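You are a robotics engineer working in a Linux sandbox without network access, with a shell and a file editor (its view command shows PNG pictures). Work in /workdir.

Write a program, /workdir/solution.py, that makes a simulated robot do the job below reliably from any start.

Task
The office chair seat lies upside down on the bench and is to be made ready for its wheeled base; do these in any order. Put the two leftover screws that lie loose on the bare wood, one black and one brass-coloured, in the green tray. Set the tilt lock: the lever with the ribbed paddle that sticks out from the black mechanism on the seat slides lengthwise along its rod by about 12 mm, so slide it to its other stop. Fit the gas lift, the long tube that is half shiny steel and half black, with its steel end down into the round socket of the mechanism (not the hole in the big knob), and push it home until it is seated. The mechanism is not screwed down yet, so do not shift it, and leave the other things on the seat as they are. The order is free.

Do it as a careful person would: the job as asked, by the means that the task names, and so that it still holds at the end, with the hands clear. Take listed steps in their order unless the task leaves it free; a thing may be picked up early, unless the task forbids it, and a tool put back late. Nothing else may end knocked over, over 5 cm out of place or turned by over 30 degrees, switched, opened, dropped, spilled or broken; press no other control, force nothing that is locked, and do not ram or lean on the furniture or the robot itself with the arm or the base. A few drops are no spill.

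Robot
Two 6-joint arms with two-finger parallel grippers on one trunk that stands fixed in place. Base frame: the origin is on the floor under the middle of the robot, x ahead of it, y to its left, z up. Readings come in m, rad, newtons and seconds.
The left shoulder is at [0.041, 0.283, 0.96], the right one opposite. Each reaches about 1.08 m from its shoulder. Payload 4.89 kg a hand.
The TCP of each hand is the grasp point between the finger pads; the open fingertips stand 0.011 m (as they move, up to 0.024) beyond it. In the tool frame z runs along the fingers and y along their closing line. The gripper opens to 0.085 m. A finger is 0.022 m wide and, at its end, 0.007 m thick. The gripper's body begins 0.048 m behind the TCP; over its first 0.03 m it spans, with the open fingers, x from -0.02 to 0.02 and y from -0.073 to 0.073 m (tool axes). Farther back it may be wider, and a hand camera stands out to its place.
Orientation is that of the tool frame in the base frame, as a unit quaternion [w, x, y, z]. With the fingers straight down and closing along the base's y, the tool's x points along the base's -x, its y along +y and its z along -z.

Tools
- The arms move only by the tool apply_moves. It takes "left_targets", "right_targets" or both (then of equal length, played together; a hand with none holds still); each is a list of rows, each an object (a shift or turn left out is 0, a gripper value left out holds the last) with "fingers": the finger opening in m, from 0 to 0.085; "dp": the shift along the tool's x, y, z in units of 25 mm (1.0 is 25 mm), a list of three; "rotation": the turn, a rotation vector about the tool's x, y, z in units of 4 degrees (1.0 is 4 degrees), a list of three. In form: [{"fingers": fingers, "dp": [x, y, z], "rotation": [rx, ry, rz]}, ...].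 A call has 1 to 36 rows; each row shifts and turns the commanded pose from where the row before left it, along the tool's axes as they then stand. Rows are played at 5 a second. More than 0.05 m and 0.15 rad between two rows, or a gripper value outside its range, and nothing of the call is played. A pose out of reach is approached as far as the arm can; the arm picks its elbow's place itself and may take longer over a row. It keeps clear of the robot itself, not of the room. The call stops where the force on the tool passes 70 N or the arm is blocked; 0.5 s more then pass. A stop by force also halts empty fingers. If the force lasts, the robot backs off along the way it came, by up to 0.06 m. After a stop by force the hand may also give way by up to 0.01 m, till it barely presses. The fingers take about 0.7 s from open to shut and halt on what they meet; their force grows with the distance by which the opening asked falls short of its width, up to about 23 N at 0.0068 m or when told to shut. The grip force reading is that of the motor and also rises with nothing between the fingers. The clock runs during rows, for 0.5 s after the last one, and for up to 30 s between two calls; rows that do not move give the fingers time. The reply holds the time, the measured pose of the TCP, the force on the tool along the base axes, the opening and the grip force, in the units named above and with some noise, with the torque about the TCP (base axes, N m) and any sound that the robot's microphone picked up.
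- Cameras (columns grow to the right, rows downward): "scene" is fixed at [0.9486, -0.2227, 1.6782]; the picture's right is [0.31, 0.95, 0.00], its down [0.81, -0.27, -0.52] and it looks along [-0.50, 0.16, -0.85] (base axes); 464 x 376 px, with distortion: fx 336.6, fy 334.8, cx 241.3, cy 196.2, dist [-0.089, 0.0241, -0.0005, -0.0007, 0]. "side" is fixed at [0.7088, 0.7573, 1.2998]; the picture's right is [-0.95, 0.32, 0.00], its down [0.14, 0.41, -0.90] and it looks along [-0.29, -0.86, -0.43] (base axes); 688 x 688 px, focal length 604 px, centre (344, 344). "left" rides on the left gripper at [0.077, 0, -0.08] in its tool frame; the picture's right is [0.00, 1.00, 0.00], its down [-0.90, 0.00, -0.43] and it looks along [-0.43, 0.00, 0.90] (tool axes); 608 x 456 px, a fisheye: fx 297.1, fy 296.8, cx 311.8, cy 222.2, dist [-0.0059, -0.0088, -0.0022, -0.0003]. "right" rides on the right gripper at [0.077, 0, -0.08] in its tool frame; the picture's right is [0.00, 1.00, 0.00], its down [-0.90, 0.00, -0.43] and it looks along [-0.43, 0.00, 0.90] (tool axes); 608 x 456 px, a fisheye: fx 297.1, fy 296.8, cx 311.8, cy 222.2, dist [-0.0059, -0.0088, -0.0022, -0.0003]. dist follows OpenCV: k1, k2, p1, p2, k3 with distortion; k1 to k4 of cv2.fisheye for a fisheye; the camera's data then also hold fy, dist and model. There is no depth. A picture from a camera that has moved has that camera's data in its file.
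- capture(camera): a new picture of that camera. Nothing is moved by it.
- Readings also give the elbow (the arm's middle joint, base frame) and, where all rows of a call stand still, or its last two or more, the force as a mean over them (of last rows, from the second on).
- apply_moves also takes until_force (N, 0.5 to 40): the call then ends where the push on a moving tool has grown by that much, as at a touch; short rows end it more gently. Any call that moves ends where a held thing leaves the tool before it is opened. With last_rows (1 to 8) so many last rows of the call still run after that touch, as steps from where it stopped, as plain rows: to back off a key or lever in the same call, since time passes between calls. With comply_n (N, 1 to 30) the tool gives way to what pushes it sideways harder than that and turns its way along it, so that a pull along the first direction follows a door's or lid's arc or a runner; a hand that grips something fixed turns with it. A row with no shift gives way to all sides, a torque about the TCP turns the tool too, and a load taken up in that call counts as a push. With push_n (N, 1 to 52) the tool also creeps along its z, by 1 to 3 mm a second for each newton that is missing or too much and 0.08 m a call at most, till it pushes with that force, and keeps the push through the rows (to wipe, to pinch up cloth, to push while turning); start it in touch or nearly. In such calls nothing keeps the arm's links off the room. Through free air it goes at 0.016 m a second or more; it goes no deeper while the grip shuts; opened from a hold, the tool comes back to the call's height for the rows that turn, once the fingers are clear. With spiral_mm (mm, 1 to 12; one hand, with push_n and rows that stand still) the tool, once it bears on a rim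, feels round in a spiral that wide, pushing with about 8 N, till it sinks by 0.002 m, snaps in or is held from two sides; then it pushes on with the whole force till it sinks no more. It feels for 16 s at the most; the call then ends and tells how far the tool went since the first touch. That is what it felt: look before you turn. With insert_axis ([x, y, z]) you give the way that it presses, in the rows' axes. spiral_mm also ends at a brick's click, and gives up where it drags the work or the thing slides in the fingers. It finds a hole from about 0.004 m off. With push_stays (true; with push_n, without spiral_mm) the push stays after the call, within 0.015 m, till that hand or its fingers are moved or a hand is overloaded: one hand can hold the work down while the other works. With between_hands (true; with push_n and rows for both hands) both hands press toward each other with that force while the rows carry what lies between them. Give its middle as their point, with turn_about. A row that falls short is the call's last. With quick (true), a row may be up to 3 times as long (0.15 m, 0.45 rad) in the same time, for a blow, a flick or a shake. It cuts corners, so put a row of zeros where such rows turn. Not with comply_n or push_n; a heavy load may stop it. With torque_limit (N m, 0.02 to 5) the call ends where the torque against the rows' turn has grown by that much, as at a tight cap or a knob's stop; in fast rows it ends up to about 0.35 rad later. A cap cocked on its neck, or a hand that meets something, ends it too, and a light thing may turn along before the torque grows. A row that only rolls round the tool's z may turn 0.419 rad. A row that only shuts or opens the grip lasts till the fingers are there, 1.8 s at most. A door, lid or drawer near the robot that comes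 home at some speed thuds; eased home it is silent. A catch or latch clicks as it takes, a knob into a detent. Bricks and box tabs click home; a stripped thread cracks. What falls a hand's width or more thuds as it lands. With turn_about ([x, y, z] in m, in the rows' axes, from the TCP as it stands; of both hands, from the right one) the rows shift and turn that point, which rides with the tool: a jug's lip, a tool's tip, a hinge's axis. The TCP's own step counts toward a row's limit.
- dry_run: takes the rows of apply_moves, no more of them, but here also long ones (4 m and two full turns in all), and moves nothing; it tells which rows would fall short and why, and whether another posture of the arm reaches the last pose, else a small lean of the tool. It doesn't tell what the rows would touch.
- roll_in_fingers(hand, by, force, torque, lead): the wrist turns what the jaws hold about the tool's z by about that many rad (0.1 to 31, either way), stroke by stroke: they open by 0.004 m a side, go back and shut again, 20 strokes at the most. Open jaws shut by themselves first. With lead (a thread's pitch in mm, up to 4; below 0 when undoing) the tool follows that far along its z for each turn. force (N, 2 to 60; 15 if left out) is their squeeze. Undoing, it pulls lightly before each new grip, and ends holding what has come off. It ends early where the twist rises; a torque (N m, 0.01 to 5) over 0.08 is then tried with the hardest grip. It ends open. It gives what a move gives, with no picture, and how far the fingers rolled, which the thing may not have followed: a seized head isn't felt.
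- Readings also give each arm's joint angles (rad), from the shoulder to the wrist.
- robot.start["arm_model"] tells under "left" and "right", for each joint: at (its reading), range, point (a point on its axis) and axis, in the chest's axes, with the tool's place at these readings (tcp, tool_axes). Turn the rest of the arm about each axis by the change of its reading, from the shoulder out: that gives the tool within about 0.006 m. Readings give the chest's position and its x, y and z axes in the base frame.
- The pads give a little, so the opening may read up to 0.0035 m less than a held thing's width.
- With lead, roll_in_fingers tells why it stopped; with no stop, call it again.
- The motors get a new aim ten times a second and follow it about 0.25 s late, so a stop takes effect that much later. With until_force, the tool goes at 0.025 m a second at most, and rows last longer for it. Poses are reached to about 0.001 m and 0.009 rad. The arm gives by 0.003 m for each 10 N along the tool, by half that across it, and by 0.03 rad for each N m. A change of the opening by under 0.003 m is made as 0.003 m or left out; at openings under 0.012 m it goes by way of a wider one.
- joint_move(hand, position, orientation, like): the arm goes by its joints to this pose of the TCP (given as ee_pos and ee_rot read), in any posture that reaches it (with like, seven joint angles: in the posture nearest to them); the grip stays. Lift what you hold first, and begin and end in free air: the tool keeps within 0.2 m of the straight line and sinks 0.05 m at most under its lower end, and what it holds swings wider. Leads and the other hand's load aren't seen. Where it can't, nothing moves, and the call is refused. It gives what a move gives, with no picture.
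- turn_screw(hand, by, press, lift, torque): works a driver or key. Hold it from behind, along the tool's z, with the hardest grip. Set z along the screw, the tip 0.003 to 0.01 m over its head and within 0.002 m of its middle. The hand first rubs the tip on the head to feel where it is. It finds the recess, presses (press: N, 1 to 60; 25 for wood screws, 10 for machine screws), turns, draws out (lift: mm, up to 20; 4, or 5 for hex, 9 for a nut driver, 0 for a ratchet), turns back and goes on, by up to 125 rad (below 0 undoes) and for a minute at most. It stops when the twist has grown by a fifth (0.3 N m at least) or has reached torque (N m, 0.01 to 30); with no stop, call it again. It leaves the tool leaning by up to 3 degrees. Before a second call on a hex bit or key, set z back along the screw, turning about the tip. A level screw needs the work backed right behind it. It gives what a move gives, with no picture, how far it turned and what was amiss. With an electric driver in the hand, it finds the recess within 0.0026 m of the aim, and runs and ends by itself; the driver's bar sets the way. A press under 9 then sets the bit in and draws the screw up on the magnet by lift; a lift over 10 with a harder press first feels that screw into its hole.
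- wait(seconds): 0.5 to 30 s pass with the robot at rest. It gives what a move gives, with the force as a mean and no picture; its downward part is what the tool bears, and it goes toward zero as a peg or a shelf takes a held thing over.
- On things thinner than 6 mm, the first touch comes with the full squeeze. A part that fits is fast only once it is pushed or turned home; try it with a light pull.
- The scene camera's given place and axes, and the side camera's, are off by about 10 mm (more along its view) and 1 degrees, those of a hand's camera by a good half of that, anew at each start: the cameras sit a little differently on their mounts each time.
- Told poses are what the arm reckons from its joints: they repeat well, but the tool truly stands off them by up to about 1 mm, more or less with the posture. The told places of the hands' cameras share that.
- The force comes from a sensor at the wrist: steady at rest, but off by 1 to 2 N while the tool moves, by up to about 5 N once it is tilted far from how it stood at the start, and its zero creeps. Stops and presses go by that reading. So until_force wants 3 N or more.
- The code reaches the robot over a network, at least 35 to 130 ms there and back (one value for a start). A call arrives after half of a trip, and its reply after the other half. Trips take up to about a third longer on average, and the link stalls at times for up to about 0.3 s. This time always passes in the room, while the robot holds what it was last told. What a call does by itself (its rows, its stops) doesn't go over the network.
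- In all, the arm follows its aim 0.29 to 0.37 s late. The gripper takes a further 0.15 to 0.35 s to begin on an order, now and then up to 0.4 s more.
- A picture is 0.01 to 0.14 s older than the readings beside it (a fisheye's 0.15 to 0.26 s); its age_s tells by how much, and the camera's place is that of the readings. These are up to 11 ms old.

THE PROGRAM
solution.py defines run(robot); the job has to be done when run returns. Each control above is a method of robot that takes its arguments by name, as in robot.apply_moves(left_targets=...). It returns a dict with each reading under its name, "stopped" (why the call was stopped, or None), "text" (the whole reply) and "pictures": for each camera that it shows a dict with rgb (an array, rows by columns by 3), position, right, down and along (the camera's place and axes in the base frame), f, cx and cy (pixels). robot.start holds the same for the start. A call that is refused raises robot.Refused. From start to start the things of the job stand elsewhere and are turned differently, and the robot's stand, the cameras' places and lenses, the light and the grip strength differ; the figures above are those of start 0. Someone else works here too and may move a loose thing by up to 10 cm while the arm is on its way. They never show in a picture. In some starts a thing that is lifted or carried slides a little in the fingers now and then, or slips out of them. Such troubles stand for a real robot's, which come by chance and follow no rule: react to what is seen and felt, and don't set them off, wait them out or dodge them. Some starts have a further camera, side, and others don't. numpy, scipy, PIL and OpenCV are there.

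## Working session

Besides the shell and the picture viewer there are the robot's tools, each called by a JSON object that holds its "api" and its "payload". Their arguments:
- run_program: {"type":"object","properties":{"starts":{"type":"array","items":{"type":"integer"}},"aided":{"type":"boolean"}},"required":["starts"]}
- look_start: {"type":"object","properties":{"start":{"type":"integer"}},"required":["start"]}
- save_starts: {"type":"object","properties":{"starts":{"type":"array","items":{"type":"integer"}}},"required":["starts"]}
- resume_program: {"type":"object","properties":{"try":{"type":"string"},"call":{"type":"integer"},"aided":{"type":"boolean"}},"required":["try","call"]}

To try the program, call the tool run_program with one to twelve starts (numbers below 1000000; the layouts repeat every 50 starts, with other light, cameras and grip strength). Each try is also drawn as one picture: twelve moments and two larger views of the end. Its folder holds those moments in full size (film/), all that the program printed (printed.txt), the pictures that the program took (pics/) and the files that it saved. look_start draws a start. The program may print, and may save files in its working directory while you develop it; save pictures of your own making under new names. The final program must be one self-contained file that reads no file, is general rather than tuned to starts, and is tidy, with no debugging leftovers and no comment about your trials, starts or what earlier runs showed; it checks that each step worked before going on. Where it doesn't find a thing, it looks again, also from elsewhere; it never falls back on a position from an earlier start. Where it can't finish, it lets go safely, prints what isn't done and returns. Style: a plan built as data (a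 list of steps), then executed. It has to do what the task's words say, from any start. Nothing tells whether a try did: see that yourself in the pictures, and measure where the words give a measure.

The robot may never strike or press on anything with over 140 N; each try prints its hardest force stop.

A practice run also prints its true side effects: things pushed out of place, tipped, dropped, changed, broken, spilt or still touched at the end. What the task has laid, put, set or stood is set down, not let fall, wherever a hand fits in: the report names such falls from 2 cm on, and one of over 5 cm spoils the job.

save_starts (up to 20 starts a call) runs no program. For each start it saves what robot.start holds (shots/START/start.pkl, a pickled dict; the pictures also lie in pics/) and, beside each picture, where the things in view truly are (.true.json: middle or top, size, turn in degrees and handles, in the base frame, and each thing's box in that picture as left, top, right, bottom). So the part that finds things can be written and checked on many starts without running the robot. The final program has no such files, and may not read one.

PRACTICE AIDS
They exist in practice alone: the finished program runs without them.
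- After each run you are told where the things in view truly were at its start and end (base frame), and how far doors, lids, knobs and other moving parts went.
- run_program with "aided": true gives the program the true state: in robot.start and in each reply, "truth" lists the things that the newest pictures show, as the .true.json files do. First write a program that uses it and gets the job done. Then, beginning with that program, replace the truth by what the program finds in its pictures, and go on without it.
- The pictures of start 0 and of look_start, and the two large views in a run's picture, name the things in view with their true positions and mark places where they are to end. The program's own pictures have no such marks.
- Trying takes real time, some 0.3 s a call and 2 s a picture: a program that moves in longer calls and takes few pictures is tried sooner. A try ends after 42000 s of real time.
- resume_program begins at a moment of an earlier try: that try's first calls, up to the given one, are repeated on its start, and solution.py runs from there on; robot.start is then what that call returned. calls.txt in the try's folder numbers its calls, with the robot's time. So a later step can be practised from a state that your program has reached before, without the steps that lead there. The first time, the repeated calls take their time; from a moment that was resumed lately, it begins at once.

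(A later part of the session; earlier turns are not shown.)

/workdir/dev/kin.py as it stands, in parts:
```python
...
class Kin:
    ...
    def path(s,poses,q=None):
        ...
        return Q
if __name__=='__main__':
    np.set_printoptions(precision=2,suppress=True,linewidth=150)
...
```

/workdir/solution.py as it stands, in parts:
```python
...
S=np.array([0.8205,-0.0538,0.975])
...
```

View /workdir/v/a.png

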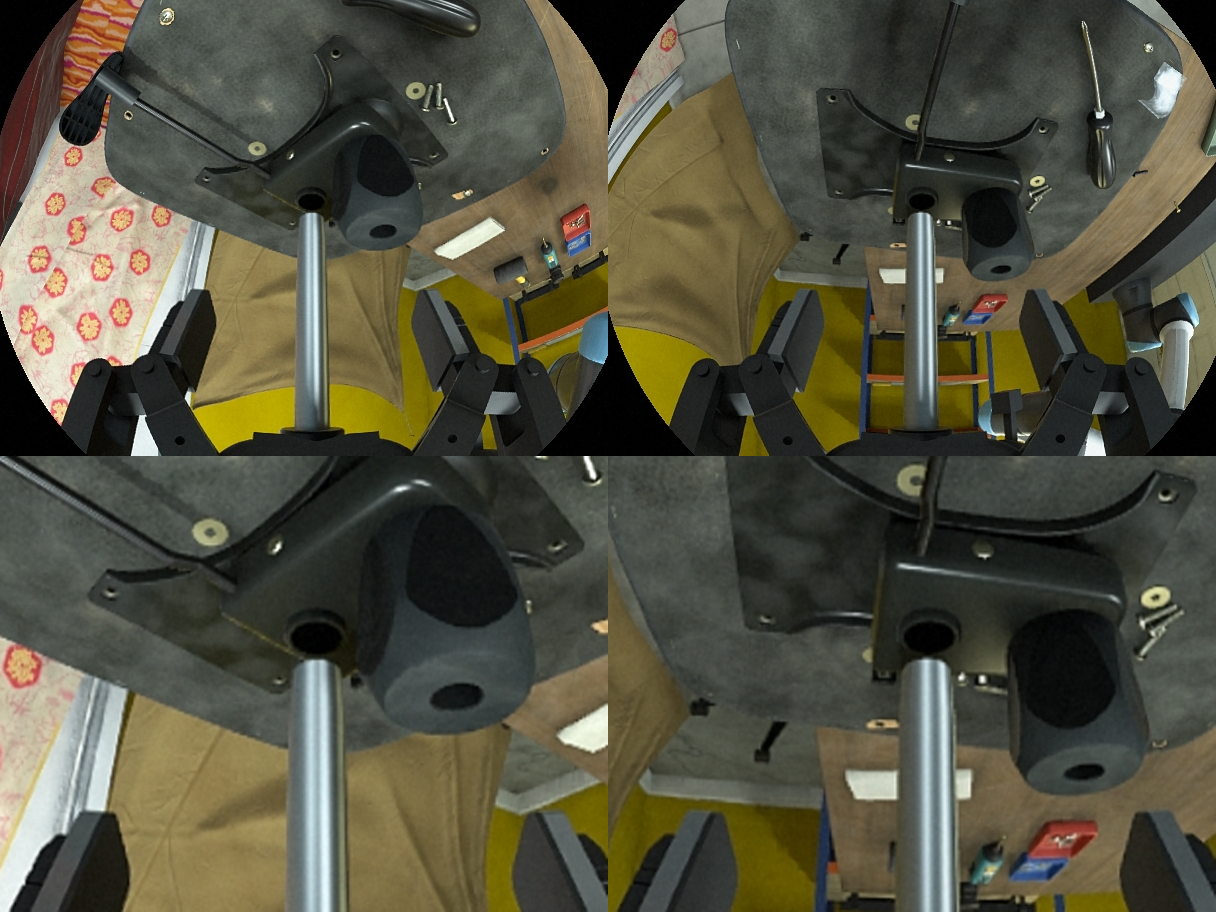

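```bash
mkdir -p /workdir/src && cd /workdir && cat > src/a_head.py <<'E'
"""Make an upturned office chair seat ready for its base: stow two screws, fit the gas lift, set the tilt lock."""
import itertools
from collections import namedtuple

import cv2
import numpy as np
from scipy.optimize import least_squares, minimize
from scipy.spatial.transform import Rotation

HANDS = ("left", "right")
UP = np.array([0.0, 0.0, 1.0])


class Trouble(Exception):
    """A step could not be carried out as meant."""


E
cat > src/b_motion.py <<'E'
# ---------------------------------------------------------------- motion

CAMERA_IN_TOOL = np.array([0.077, 0.0, -0.08])
CAMERA_LOOKS = np.array([-0.43, 0.0, 0.903])
WIDE_OPEN = 0.085


def turn(axis, degrees):
    return Rotation.from_rotvec(np.radians(degrees) * np.asarray(axis, float)).as_matrix()


def tool(yaw, lean=0.0):
    """Fingers down; the camera faces the bearing yaw, and a negative lean swings the fingers that way."""
    return turn(UP, yaw) @ turn([0, 1, 0], 180 + lean)


def yaw_of(rot):
    return np.degrees(np.arctan2(-rot[0, 1], rot[1, 1]))


def bearing(vector):
    return np.degrees(np.arctan2(vector[1], vector[0]))


def heading(degrees):
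    return np.array([np.cos(np.radians(degrees)), np.sin(np.radians(degrees)), 0.0])


def wrap(degrees, period=360):
    return (degrees + period / 2) % period - period / 2


def at_height(point, z):
    return np.array([point[0], point[1], z])


def facing(target, distance, yaw, lean):
    """The tool pose whose camera looks straight at target from that distance."""
    rot = tool(yaw, lean)
    return target - rot @ (CAMERA_LOOKS * distance + CAMERA_IN_TOOL), rot


def rows_along(poses, stride, swing):
    """Rows through the poses; the yaw never crosses 180 degrees, so the wrist does not wind up."""
    rows = []
    for (p0, r0), (p1, r1) in zip(poses, poses[1:]):
        yaw0, yaw1 = yaw_of(r0), yaw_of(r1)
        base = turn(UP, -yaw0) @ r0
        tilt = Rotation.from_matrix(base.T @ turn(UP, -yaw1) @ r1).as_rotvec()
        angle = np.hypot(np.radians(yaw1 - yaw0), np.linalg.norm(tilt))
        count = int(np.ceil(max(np.linalg.norm(p1 - p0) / stride, angle / swing, 1)))
        rot = r0
        for share in np.arange(1, count + 1) / count:
            after = turn(UP, yaw0 + share * (yaw1 - yaw0)) @ base @ Rotation.from_rotvec(share * tilt).as_matrix()
            rows.append({"dp": list(rot.T @ (p1 - p0) / count / 0.025),
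                         "rotation": list(Rotation.from_matrix(rot.T @ after).as_rotvec(degrees=True) / 4)})
            rot = after
    return rows


class Arms:
    """The two arms with their latest readings."""

    def __init__(self, robot):
        self.robot = robot
        self.reply = robot.start
        self.heard = ""

    def pose(self, hand):
        w, x, y, z = self.reply[hand + "_ee_rot"]
        return np.array(self.reply[hand + "_ee_pos"]), Rotation.from_quat([x, y, z, w]).as_matrix()

    def place(self, hand):
        return self.pose(hand)[0]

    def force(self, hand):
        return np.array(self.reply.get(hand + "_mean force", self.reply[hand + "_force"]))

    def width(self, hand):
        return self.reply[hand + "_grip_width"]

    def play(self, rows, rest=3, **options):
        """Play each hand's rows together and then stand still; tells why it was stopped, if it was."""
        count = max(map(len, rows.values())) + rest
        padded = {hand: own + [{}] * (count - len(own)) for hand, own in rows.items()}
        for part in np.array_split(np.arange(count), -(-count // 36)):
            targets = {hand + "_targets": own[part[0]:part[-1] + 1] for hand, own in padded.items()}
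            self.reply = self.robot.apply_moves(**targets, **options)
            self.heard += " ".join(line for line in self.reply["text"].splitlines() if line.startswith("heard"))
            if self.reply["stopped"]:
                break
        return self.reply["stopped"]

    def rest(self):
        self.play({"left": []})

    def can_follow(self, hand, path):
        rows = rows_along([self.pose(hand)] + list(path), 0.3, 0.6)
        try:
            return "every row is in reach" in self.robot.dry_run(**{hand + "_targets": rows})["text"]
        except self.robot.Refused:
            return False

    def travel(self, paths, stride=0.04, swing=0.12, opening=None):
        """Take each hand through its poses, in free air; tells whether all of them arrived."""
        rows = {hand: rows_along([self.pose(hand)] + list(path), stride, swing) for hand, path in paths.items()}
        if opening is not None:
            for own in rows.values():
                own[0]["fingers"] = opening
        if self.play(rows):
            self.rest()
            return False
        return all(np.linalg.norm(self.place(hand) - path[-1][0]) < 0.015 for hand, path in paths.items())

    def go(self, hand, *path, **options):
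        if not self.travel({hand: path}, **options):
            raise Trouble(f"the {hand} hand did not get to {np.round(path[-1][0], 3)}")

    def shift(self, hands, vector, stride=0.02, **options):
        """Shift the commanded poses by a base-frame vector, whatever load the hands bear."""
        count = int(np.ceil(np.linalg.norm(vector) / stride)) or 1
        return self.play({hand: [{"dp": list(self.pose(hand)[1].T @ vector / count / 0.025)}] * count
                          for hand in hands}, **options)

    def feel(self, hand, vector, force, stride=0.004):
        """Shift slowly until something pushes back; tells whether it did."""
        touched = self.shift([hand], vector, stride, rest=0, until_force=force)
        self.rest()
        return bool(touched)

    def grip(self, hands, opening):
        self.play({hand: [{"fingers": opening}] for hand in hands}, rest=5)


E
cat > dev/survey_tail.py <<'E'
SURVEY = [
    {"left": (0.60, 0.28, 1.05, 0, 0), "right": (0.70, -0.10, 1.12, 0, 0)},
    {"left": (0.42, 0.28, 1.00, 0, 20), "right": (0.80, -0.20, 1.10, 80, -15)},
    {"left": (0.45, 0.28, 0.98, -70, -25), "right": (0.55, -0.25, 1.02, 60, -20)},
    {"left": (0.78, 0.12, 1.10, -70, -10), "right": (0.38, -0.18, 1.00, 0, 20)},
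    {"left": (0.42, 0.08, 1.00, 50, 15), "right": (0.45, -0.25, 1.00, -50, 10)},
    {"left": (0.50, 0.30, 1.00, 130, 0), "right": (0.48, -0.04, 1.00, -130, 0)},
]
def run(robot):
    arms=Arms(robot)
    for stop in SURVEY:
        ok=arms.travel({h:[(np.array(p[:3]),tool(*p[3:]))] for h,p in stop.items()})
        print(ok,arms.reply['time'],[np.round((arms.place(h)-stop[h][:3])*1e3,1) for h in HANDS])
        for h in HANDS: robot.capture(camera=h)
E
cat src/a_head.py src/b_motion.py dev/survey_tail.py > solution.py
cd dev && python3 - <<'E'
import sys; sys.path.insert(0,'..')
from kin import *
import solution as S
for h in S.HANDS:
    K=Kin(st,h); q=None
    for stop in S.SURVEY:
        p=stop[h]; 
        Q=K.path([(np.array(p[:3]),S.tool(*p[3:]))],q)
        print(h,p,None if Q is None else np.round(Q[0],2))
        if Q is not None: q=Q[0]
E
```

```text
left (0.6, 0.28, 1.05, 0, 0) [0.01 0.14 1.66 1.8  1.57 0.01]
left (0.42, 0.28, 1.0, 0, 20) [ 0.01 -0.05  1.94  1.54  1.57  0.01]
left (0.45, 0.28, 0.98, -70, -25) [-0.26 -0.29  2.31  2.07  1.14 -1.47]
left (0.78, 0.12, 1.1, -70, -10) [ 0.17  0.63  0.88  1.59  1.42 -1.04]
left (0.42, 0.08, 1.0, 50, 15) [0.36 0.03 1.91 1.85 1.32 1.22]
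left (0.5, 0.3, 1.0, 130, 0) [-0.03 -0.07  2.01  1.94  1.57  2.24]
right (0.7, -0.1, 1.12, 0, 0) [0.28 0.52 0.96 1.48 1.57 0.28]
right (0.8, -0.2, 1.1, 80, -15) [ 0.03  0.61  0.91  1.58  1.31 -1.36]
right (0.55, -0.25, 1.02, 60, -20) [-0.08 -0.05  2.02  2.12  1.26 -1.1 ]
right (0.38, -0.18, 1.0, 0, 20) [ 0.25 -0.04  1.93  1.55  1.49  0.23]
right (0.45, -0.25, 1.0, -50, 10) [ 0.01 -0.12  2.03  1.8   1.44  0.87]
right (0.48, -0.04, 1.0, -130, 0) [0.5  0.19 1.73 1.92 1.57 2.77]
```

{"api": "run_program", "payload": {"starts": [1]}}

```text
start 1: the program ran to its end; ended at 23 s after 18 calls; force stops 0; side effects: none; picture: runs/022_start1/film.png
truly, at the start (base frame, m): extra long blackened cross-head screw middle [0.415, -0.035, 0.754], turned -90.0 degrees; green parts tray middle [0.283, -0.118, 0.762], turned -13.0 degrees; brass-coloured cross-head screw middle [0.434, 0.139, 0.764], turned -128.0 degrees; tilt housing middle [0.782, -0.053, 0.856], turned to -0.0 degrees (shut 0.0, open 14.0); cross-head screw middle [0.615, -0.265, 0.815], turned -90.0 degrees; scrap of clear wrapping film middle [0.566, -0.225, 0.83], its own corners [[0.546, -0.188, 0.825], [0.536, -0.257, 0.825], [0.585, -0.259, 0.825], [0.594, -0.201, 0.825]], 87% lying open; cross-head screw middle [0.749, -0.274, 0.815], turned -90.0 degrees; height lever middle [0.824, -0.265, 0.87], turned to -0.0 degrees (shut 0.0, open 25.0); black screwdriver middle [0.643, -0.17, 0.838], turned -147.0 degrees; left front armrest thread middle [0.575, 0.15, 0.79], slid to -0.0 (shut 0.0, open 0.0); tilt tension knob middle [0.74, -0.047, 0.911], turned to 360.0 degrees (shut 0.0, open 1080.0); cross-head screw middle [0.708, 0.14, 0.815], turned -90.0 degrees; long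 cross-head screw middle [0.656, -0.008, 0.829], turned -37.0 degrees; gas lift middle [0.485, 0.266, 0.775], turned 90.0 degrees; cross-head screw middle [0.654, -0.031, 0.829], turned -62.0 degrees; cross-head screw middle [0.665, -0.037, 0.829], turned -78.0 degrees
truly, at the end (base frame, m): extra long blackened cross-head screw middle [0.415, -0.035, 0.754], turned -90.0 degrees; green parts tray middle [0.283, -0.118, 0.762], turned -13.0 degrees; brass-coloured cross-head screw middle [0.434, 0.139, 0.764], turned -128.0 degrees; tilt lock slide of the height lever middle [0.842, -0.01, 0.861], slid to 0.0 (shut 0.0, open 0.012); tilt housing middle [0.782, -0.053, 0.856], turned to -0.0 degrees (shut 0.0, open 14.0); black screwdriver middle [0.643, -0.17, 0.838], turned -147.0 degrees; gas lift middle [0.485, 0.266, 0.775], turned 90.0 degrees; cross-head screw middle [0.654, -0.031, 0.829], turned -62.0 degrees; long cross-head screw middle [0.656, -0.008, 0.829], turned -37.0 degrees; cross-head screw middle [0.665, -0.037, 0.829], turned -78.0 degrees; washer middle [0.669, -0.049, 0.826], turned -90.0 degrees; gas lift sleeve middle [0.629, 0.266, 0.775], turned to 0.0 degrees (shut 0.0, open 360.0); scrap of clear wrapping film middle [0.566, -0.225, 0.83], its own corners [[0.546, -0.188, 0.825], [0.536, -0.257, 0.825], [0.585, -0.259, 0.825], [0.594, -0.201, 0.825]], 87% lying open; left front armrest thread middle [0.575, 0.15, 0.79], slid to -0.0 (shut 0.0, open 0.0); tilt tension knob middle [0.74, -0.047, 0.911], turned to 360.0 degrees (shut 0.0, open 1080.0); sliding end of the gas lift middle [0.68, 0.266, 0.775], slid to 0.0005 (shut 0.0, open 0.085)
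truly, parts that move: tilt housing turns from 0 (shut) to 14 (open) degrees: -0 at the start, -0 to -0 on the way, -0 at the end; height lever turns from 0 (shut) to 25 (open) degrees: -0 at the start, -0 to -0 on the way, -0 at the end; left front armrest thread slides from 0 (shut) to 0 (open) mm: -0 at the start, -0 to -0 on the way, -0 at the end; tilt tension knob turns from 0 (shut) to 1080 (open) degrees: 360 at the start, 360 to 360 on the way, 360 at the end; gas lift sleeve turns from 0 (shut) to 360 (open) degrees: 0 at the start, 0 to 0 on the way, 0 at the end; sliding end of the gas lift slides from 0 (shut) to 85 (open) mm: 0.5 at the start, 0.5 to 0.5 on the way, 0.5 at the end; right rear armrest thread slides from 0 (shut) to 0 (open) mm: -0 at the start, -0 to -0 on the way, -0 at the end; rear right plate thread slides from 0 (shut) to 0 (open) mm: -0 at the start, -0 to -0 on the way, -0 at the end
True 2.8 [array([0.3, 0.1, 0.4]), array([-0.2,  0.8, -0.5])]
True 6.6 [array([-0.4, -0.2, -0.1]), array([ 0.2, -0.5,  0.5])]
True 10.6 [array([ 0.2,  0.7, -0.4]), array([ 0.1, -1.2, -0.7])]
True 14.2 [array([-0.2, -1. ,  0. ]), array([-0.3,  0. ,  1.3])]
True 19.3 [array([-1.1,  0.8,  1.8]), array([ 0.2, -0.2, -0.5])]
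True 23.1 [array([ 0.4,  0.2, -1.3]), array([ 0.7, -0.1, -0.5])]
```

```bash
cd /workdir && cat > dev/pics.py <<'E'
import glob,json,os,cv2,numpy as np
def load(run,cams=('left','right'),first=False):
    out=[]
    for f in sorted(glob.glob(f'/workdir/runs/{run}*/pics/*.png')):
        n,c=os.path.basename(f)[:-4].split('_')
        if c not in cams or (int(n)==0 and not first): continue
        d=json.load(open(f[:-4]+'.json')); d['rgb']=cv2.imread(f)[:,:,::-1].copy()
        out.append((int(n),c,d))
    return out
def sheet(ims,path,k=4,size=None,labels=None):
    ims=[np.ascontiguousarray(i if i.ndim==3 else np.dstack([i]*3)) for i in ims]
    size=size or ims[0].shape[1::-1]
    ims=[cv2.resize(i.astype(np.uint8),size,interpolation=cv2.INTER_AREA if i.shape[1]>size[0] else cv2.INTER_CUBIC) for i in ims]
    for j,i in enumerate(ims): cv2.putText(i,str(labels[j] if labels else j),(4,16),0,0.5,(255,255,0),1)
    while len(ims)%k: ims.append(ims[0]*0)
    cv2.imwrite(path,np.vstack([np.hstack(ims[i:i+k]) for i in range(0,len(ims),k)])[:,:,::-1])
def truth(s):
    N={}
    for f in glob.glob(f'/workdir/shots/{s%50}/pics/*.true.json'):
        for t in json.load(open(f))['things']: N.setdefault(t['name'],t)
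    blk=np.array(N['extra long blackened cross-head screw']['centre']); d=blk-[0.415,-0.035,0.754]
    return dict(black=blk,brass=np.array(N['brass-coloured cross-head screw']['centre']),tray=np.array(N['green parts tray']['centre']),tray_yaw=N['green parts tray']['yaw'],off=d,socket=d+[0.8203,-0.0537,0.8777],knob=d+[0.74,-0.047,0.954],shoulder=d+[0.542,0.266,0.775])
if __name__=='__main__':
    import sys
    P=load(sys.argv[1],('left','right','side','scene'))
    if len(sys.argv)>2: P=[p for p in P if str(p[0]) in sys.argv[2:]]
    sheet([p[2]['rgb'] for p in P],'/workdir/v/a.png',4 if len(P)>6 else 3 if len(P)>4 else 2,(456,342) if len(P)>6 else (608,456),[f'{p[0]} {p[1]}' for p in P])
E
python3 dev/pics.py 022
```

```text
(no output)
```

View /workdir/v/a.png

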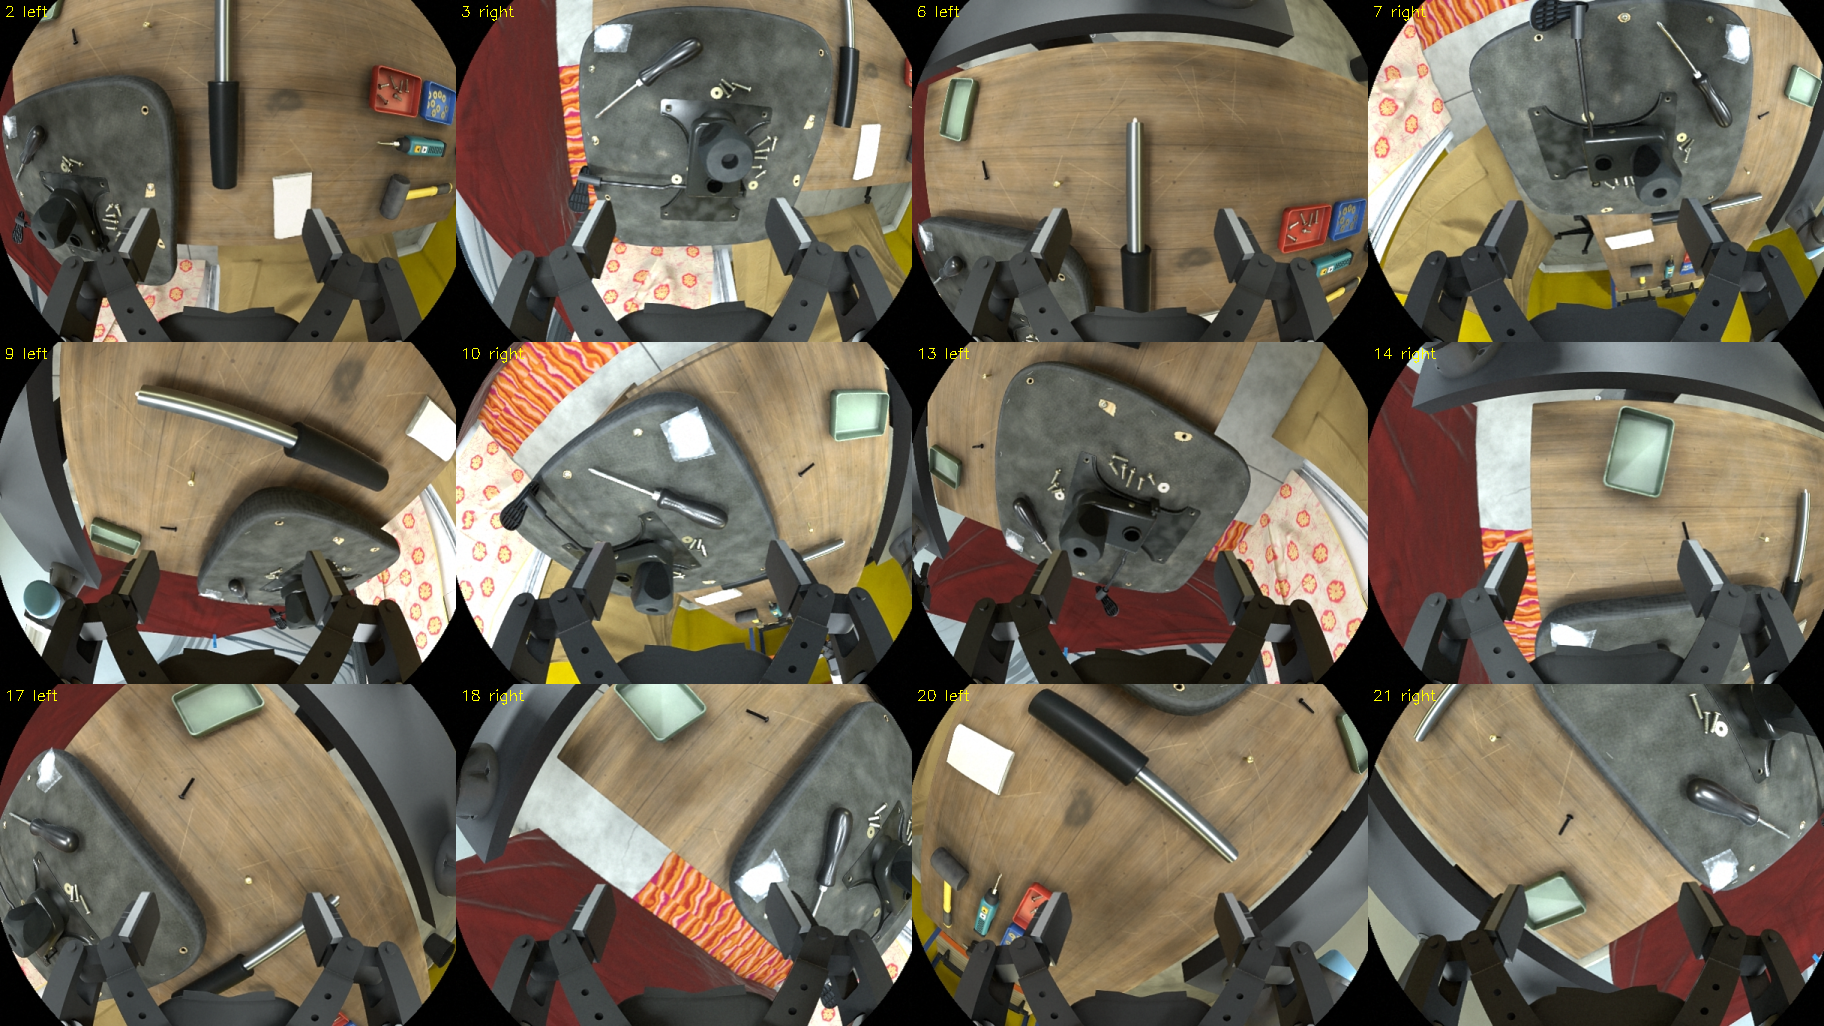

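```bash
cd /workdir && sed -i "/print(ok,arms/d" dev/survey_tail.py && cat src/a_head.py src/b_motion.py dev/survey_tail.py > solution.py
```

```text
(no output)
```

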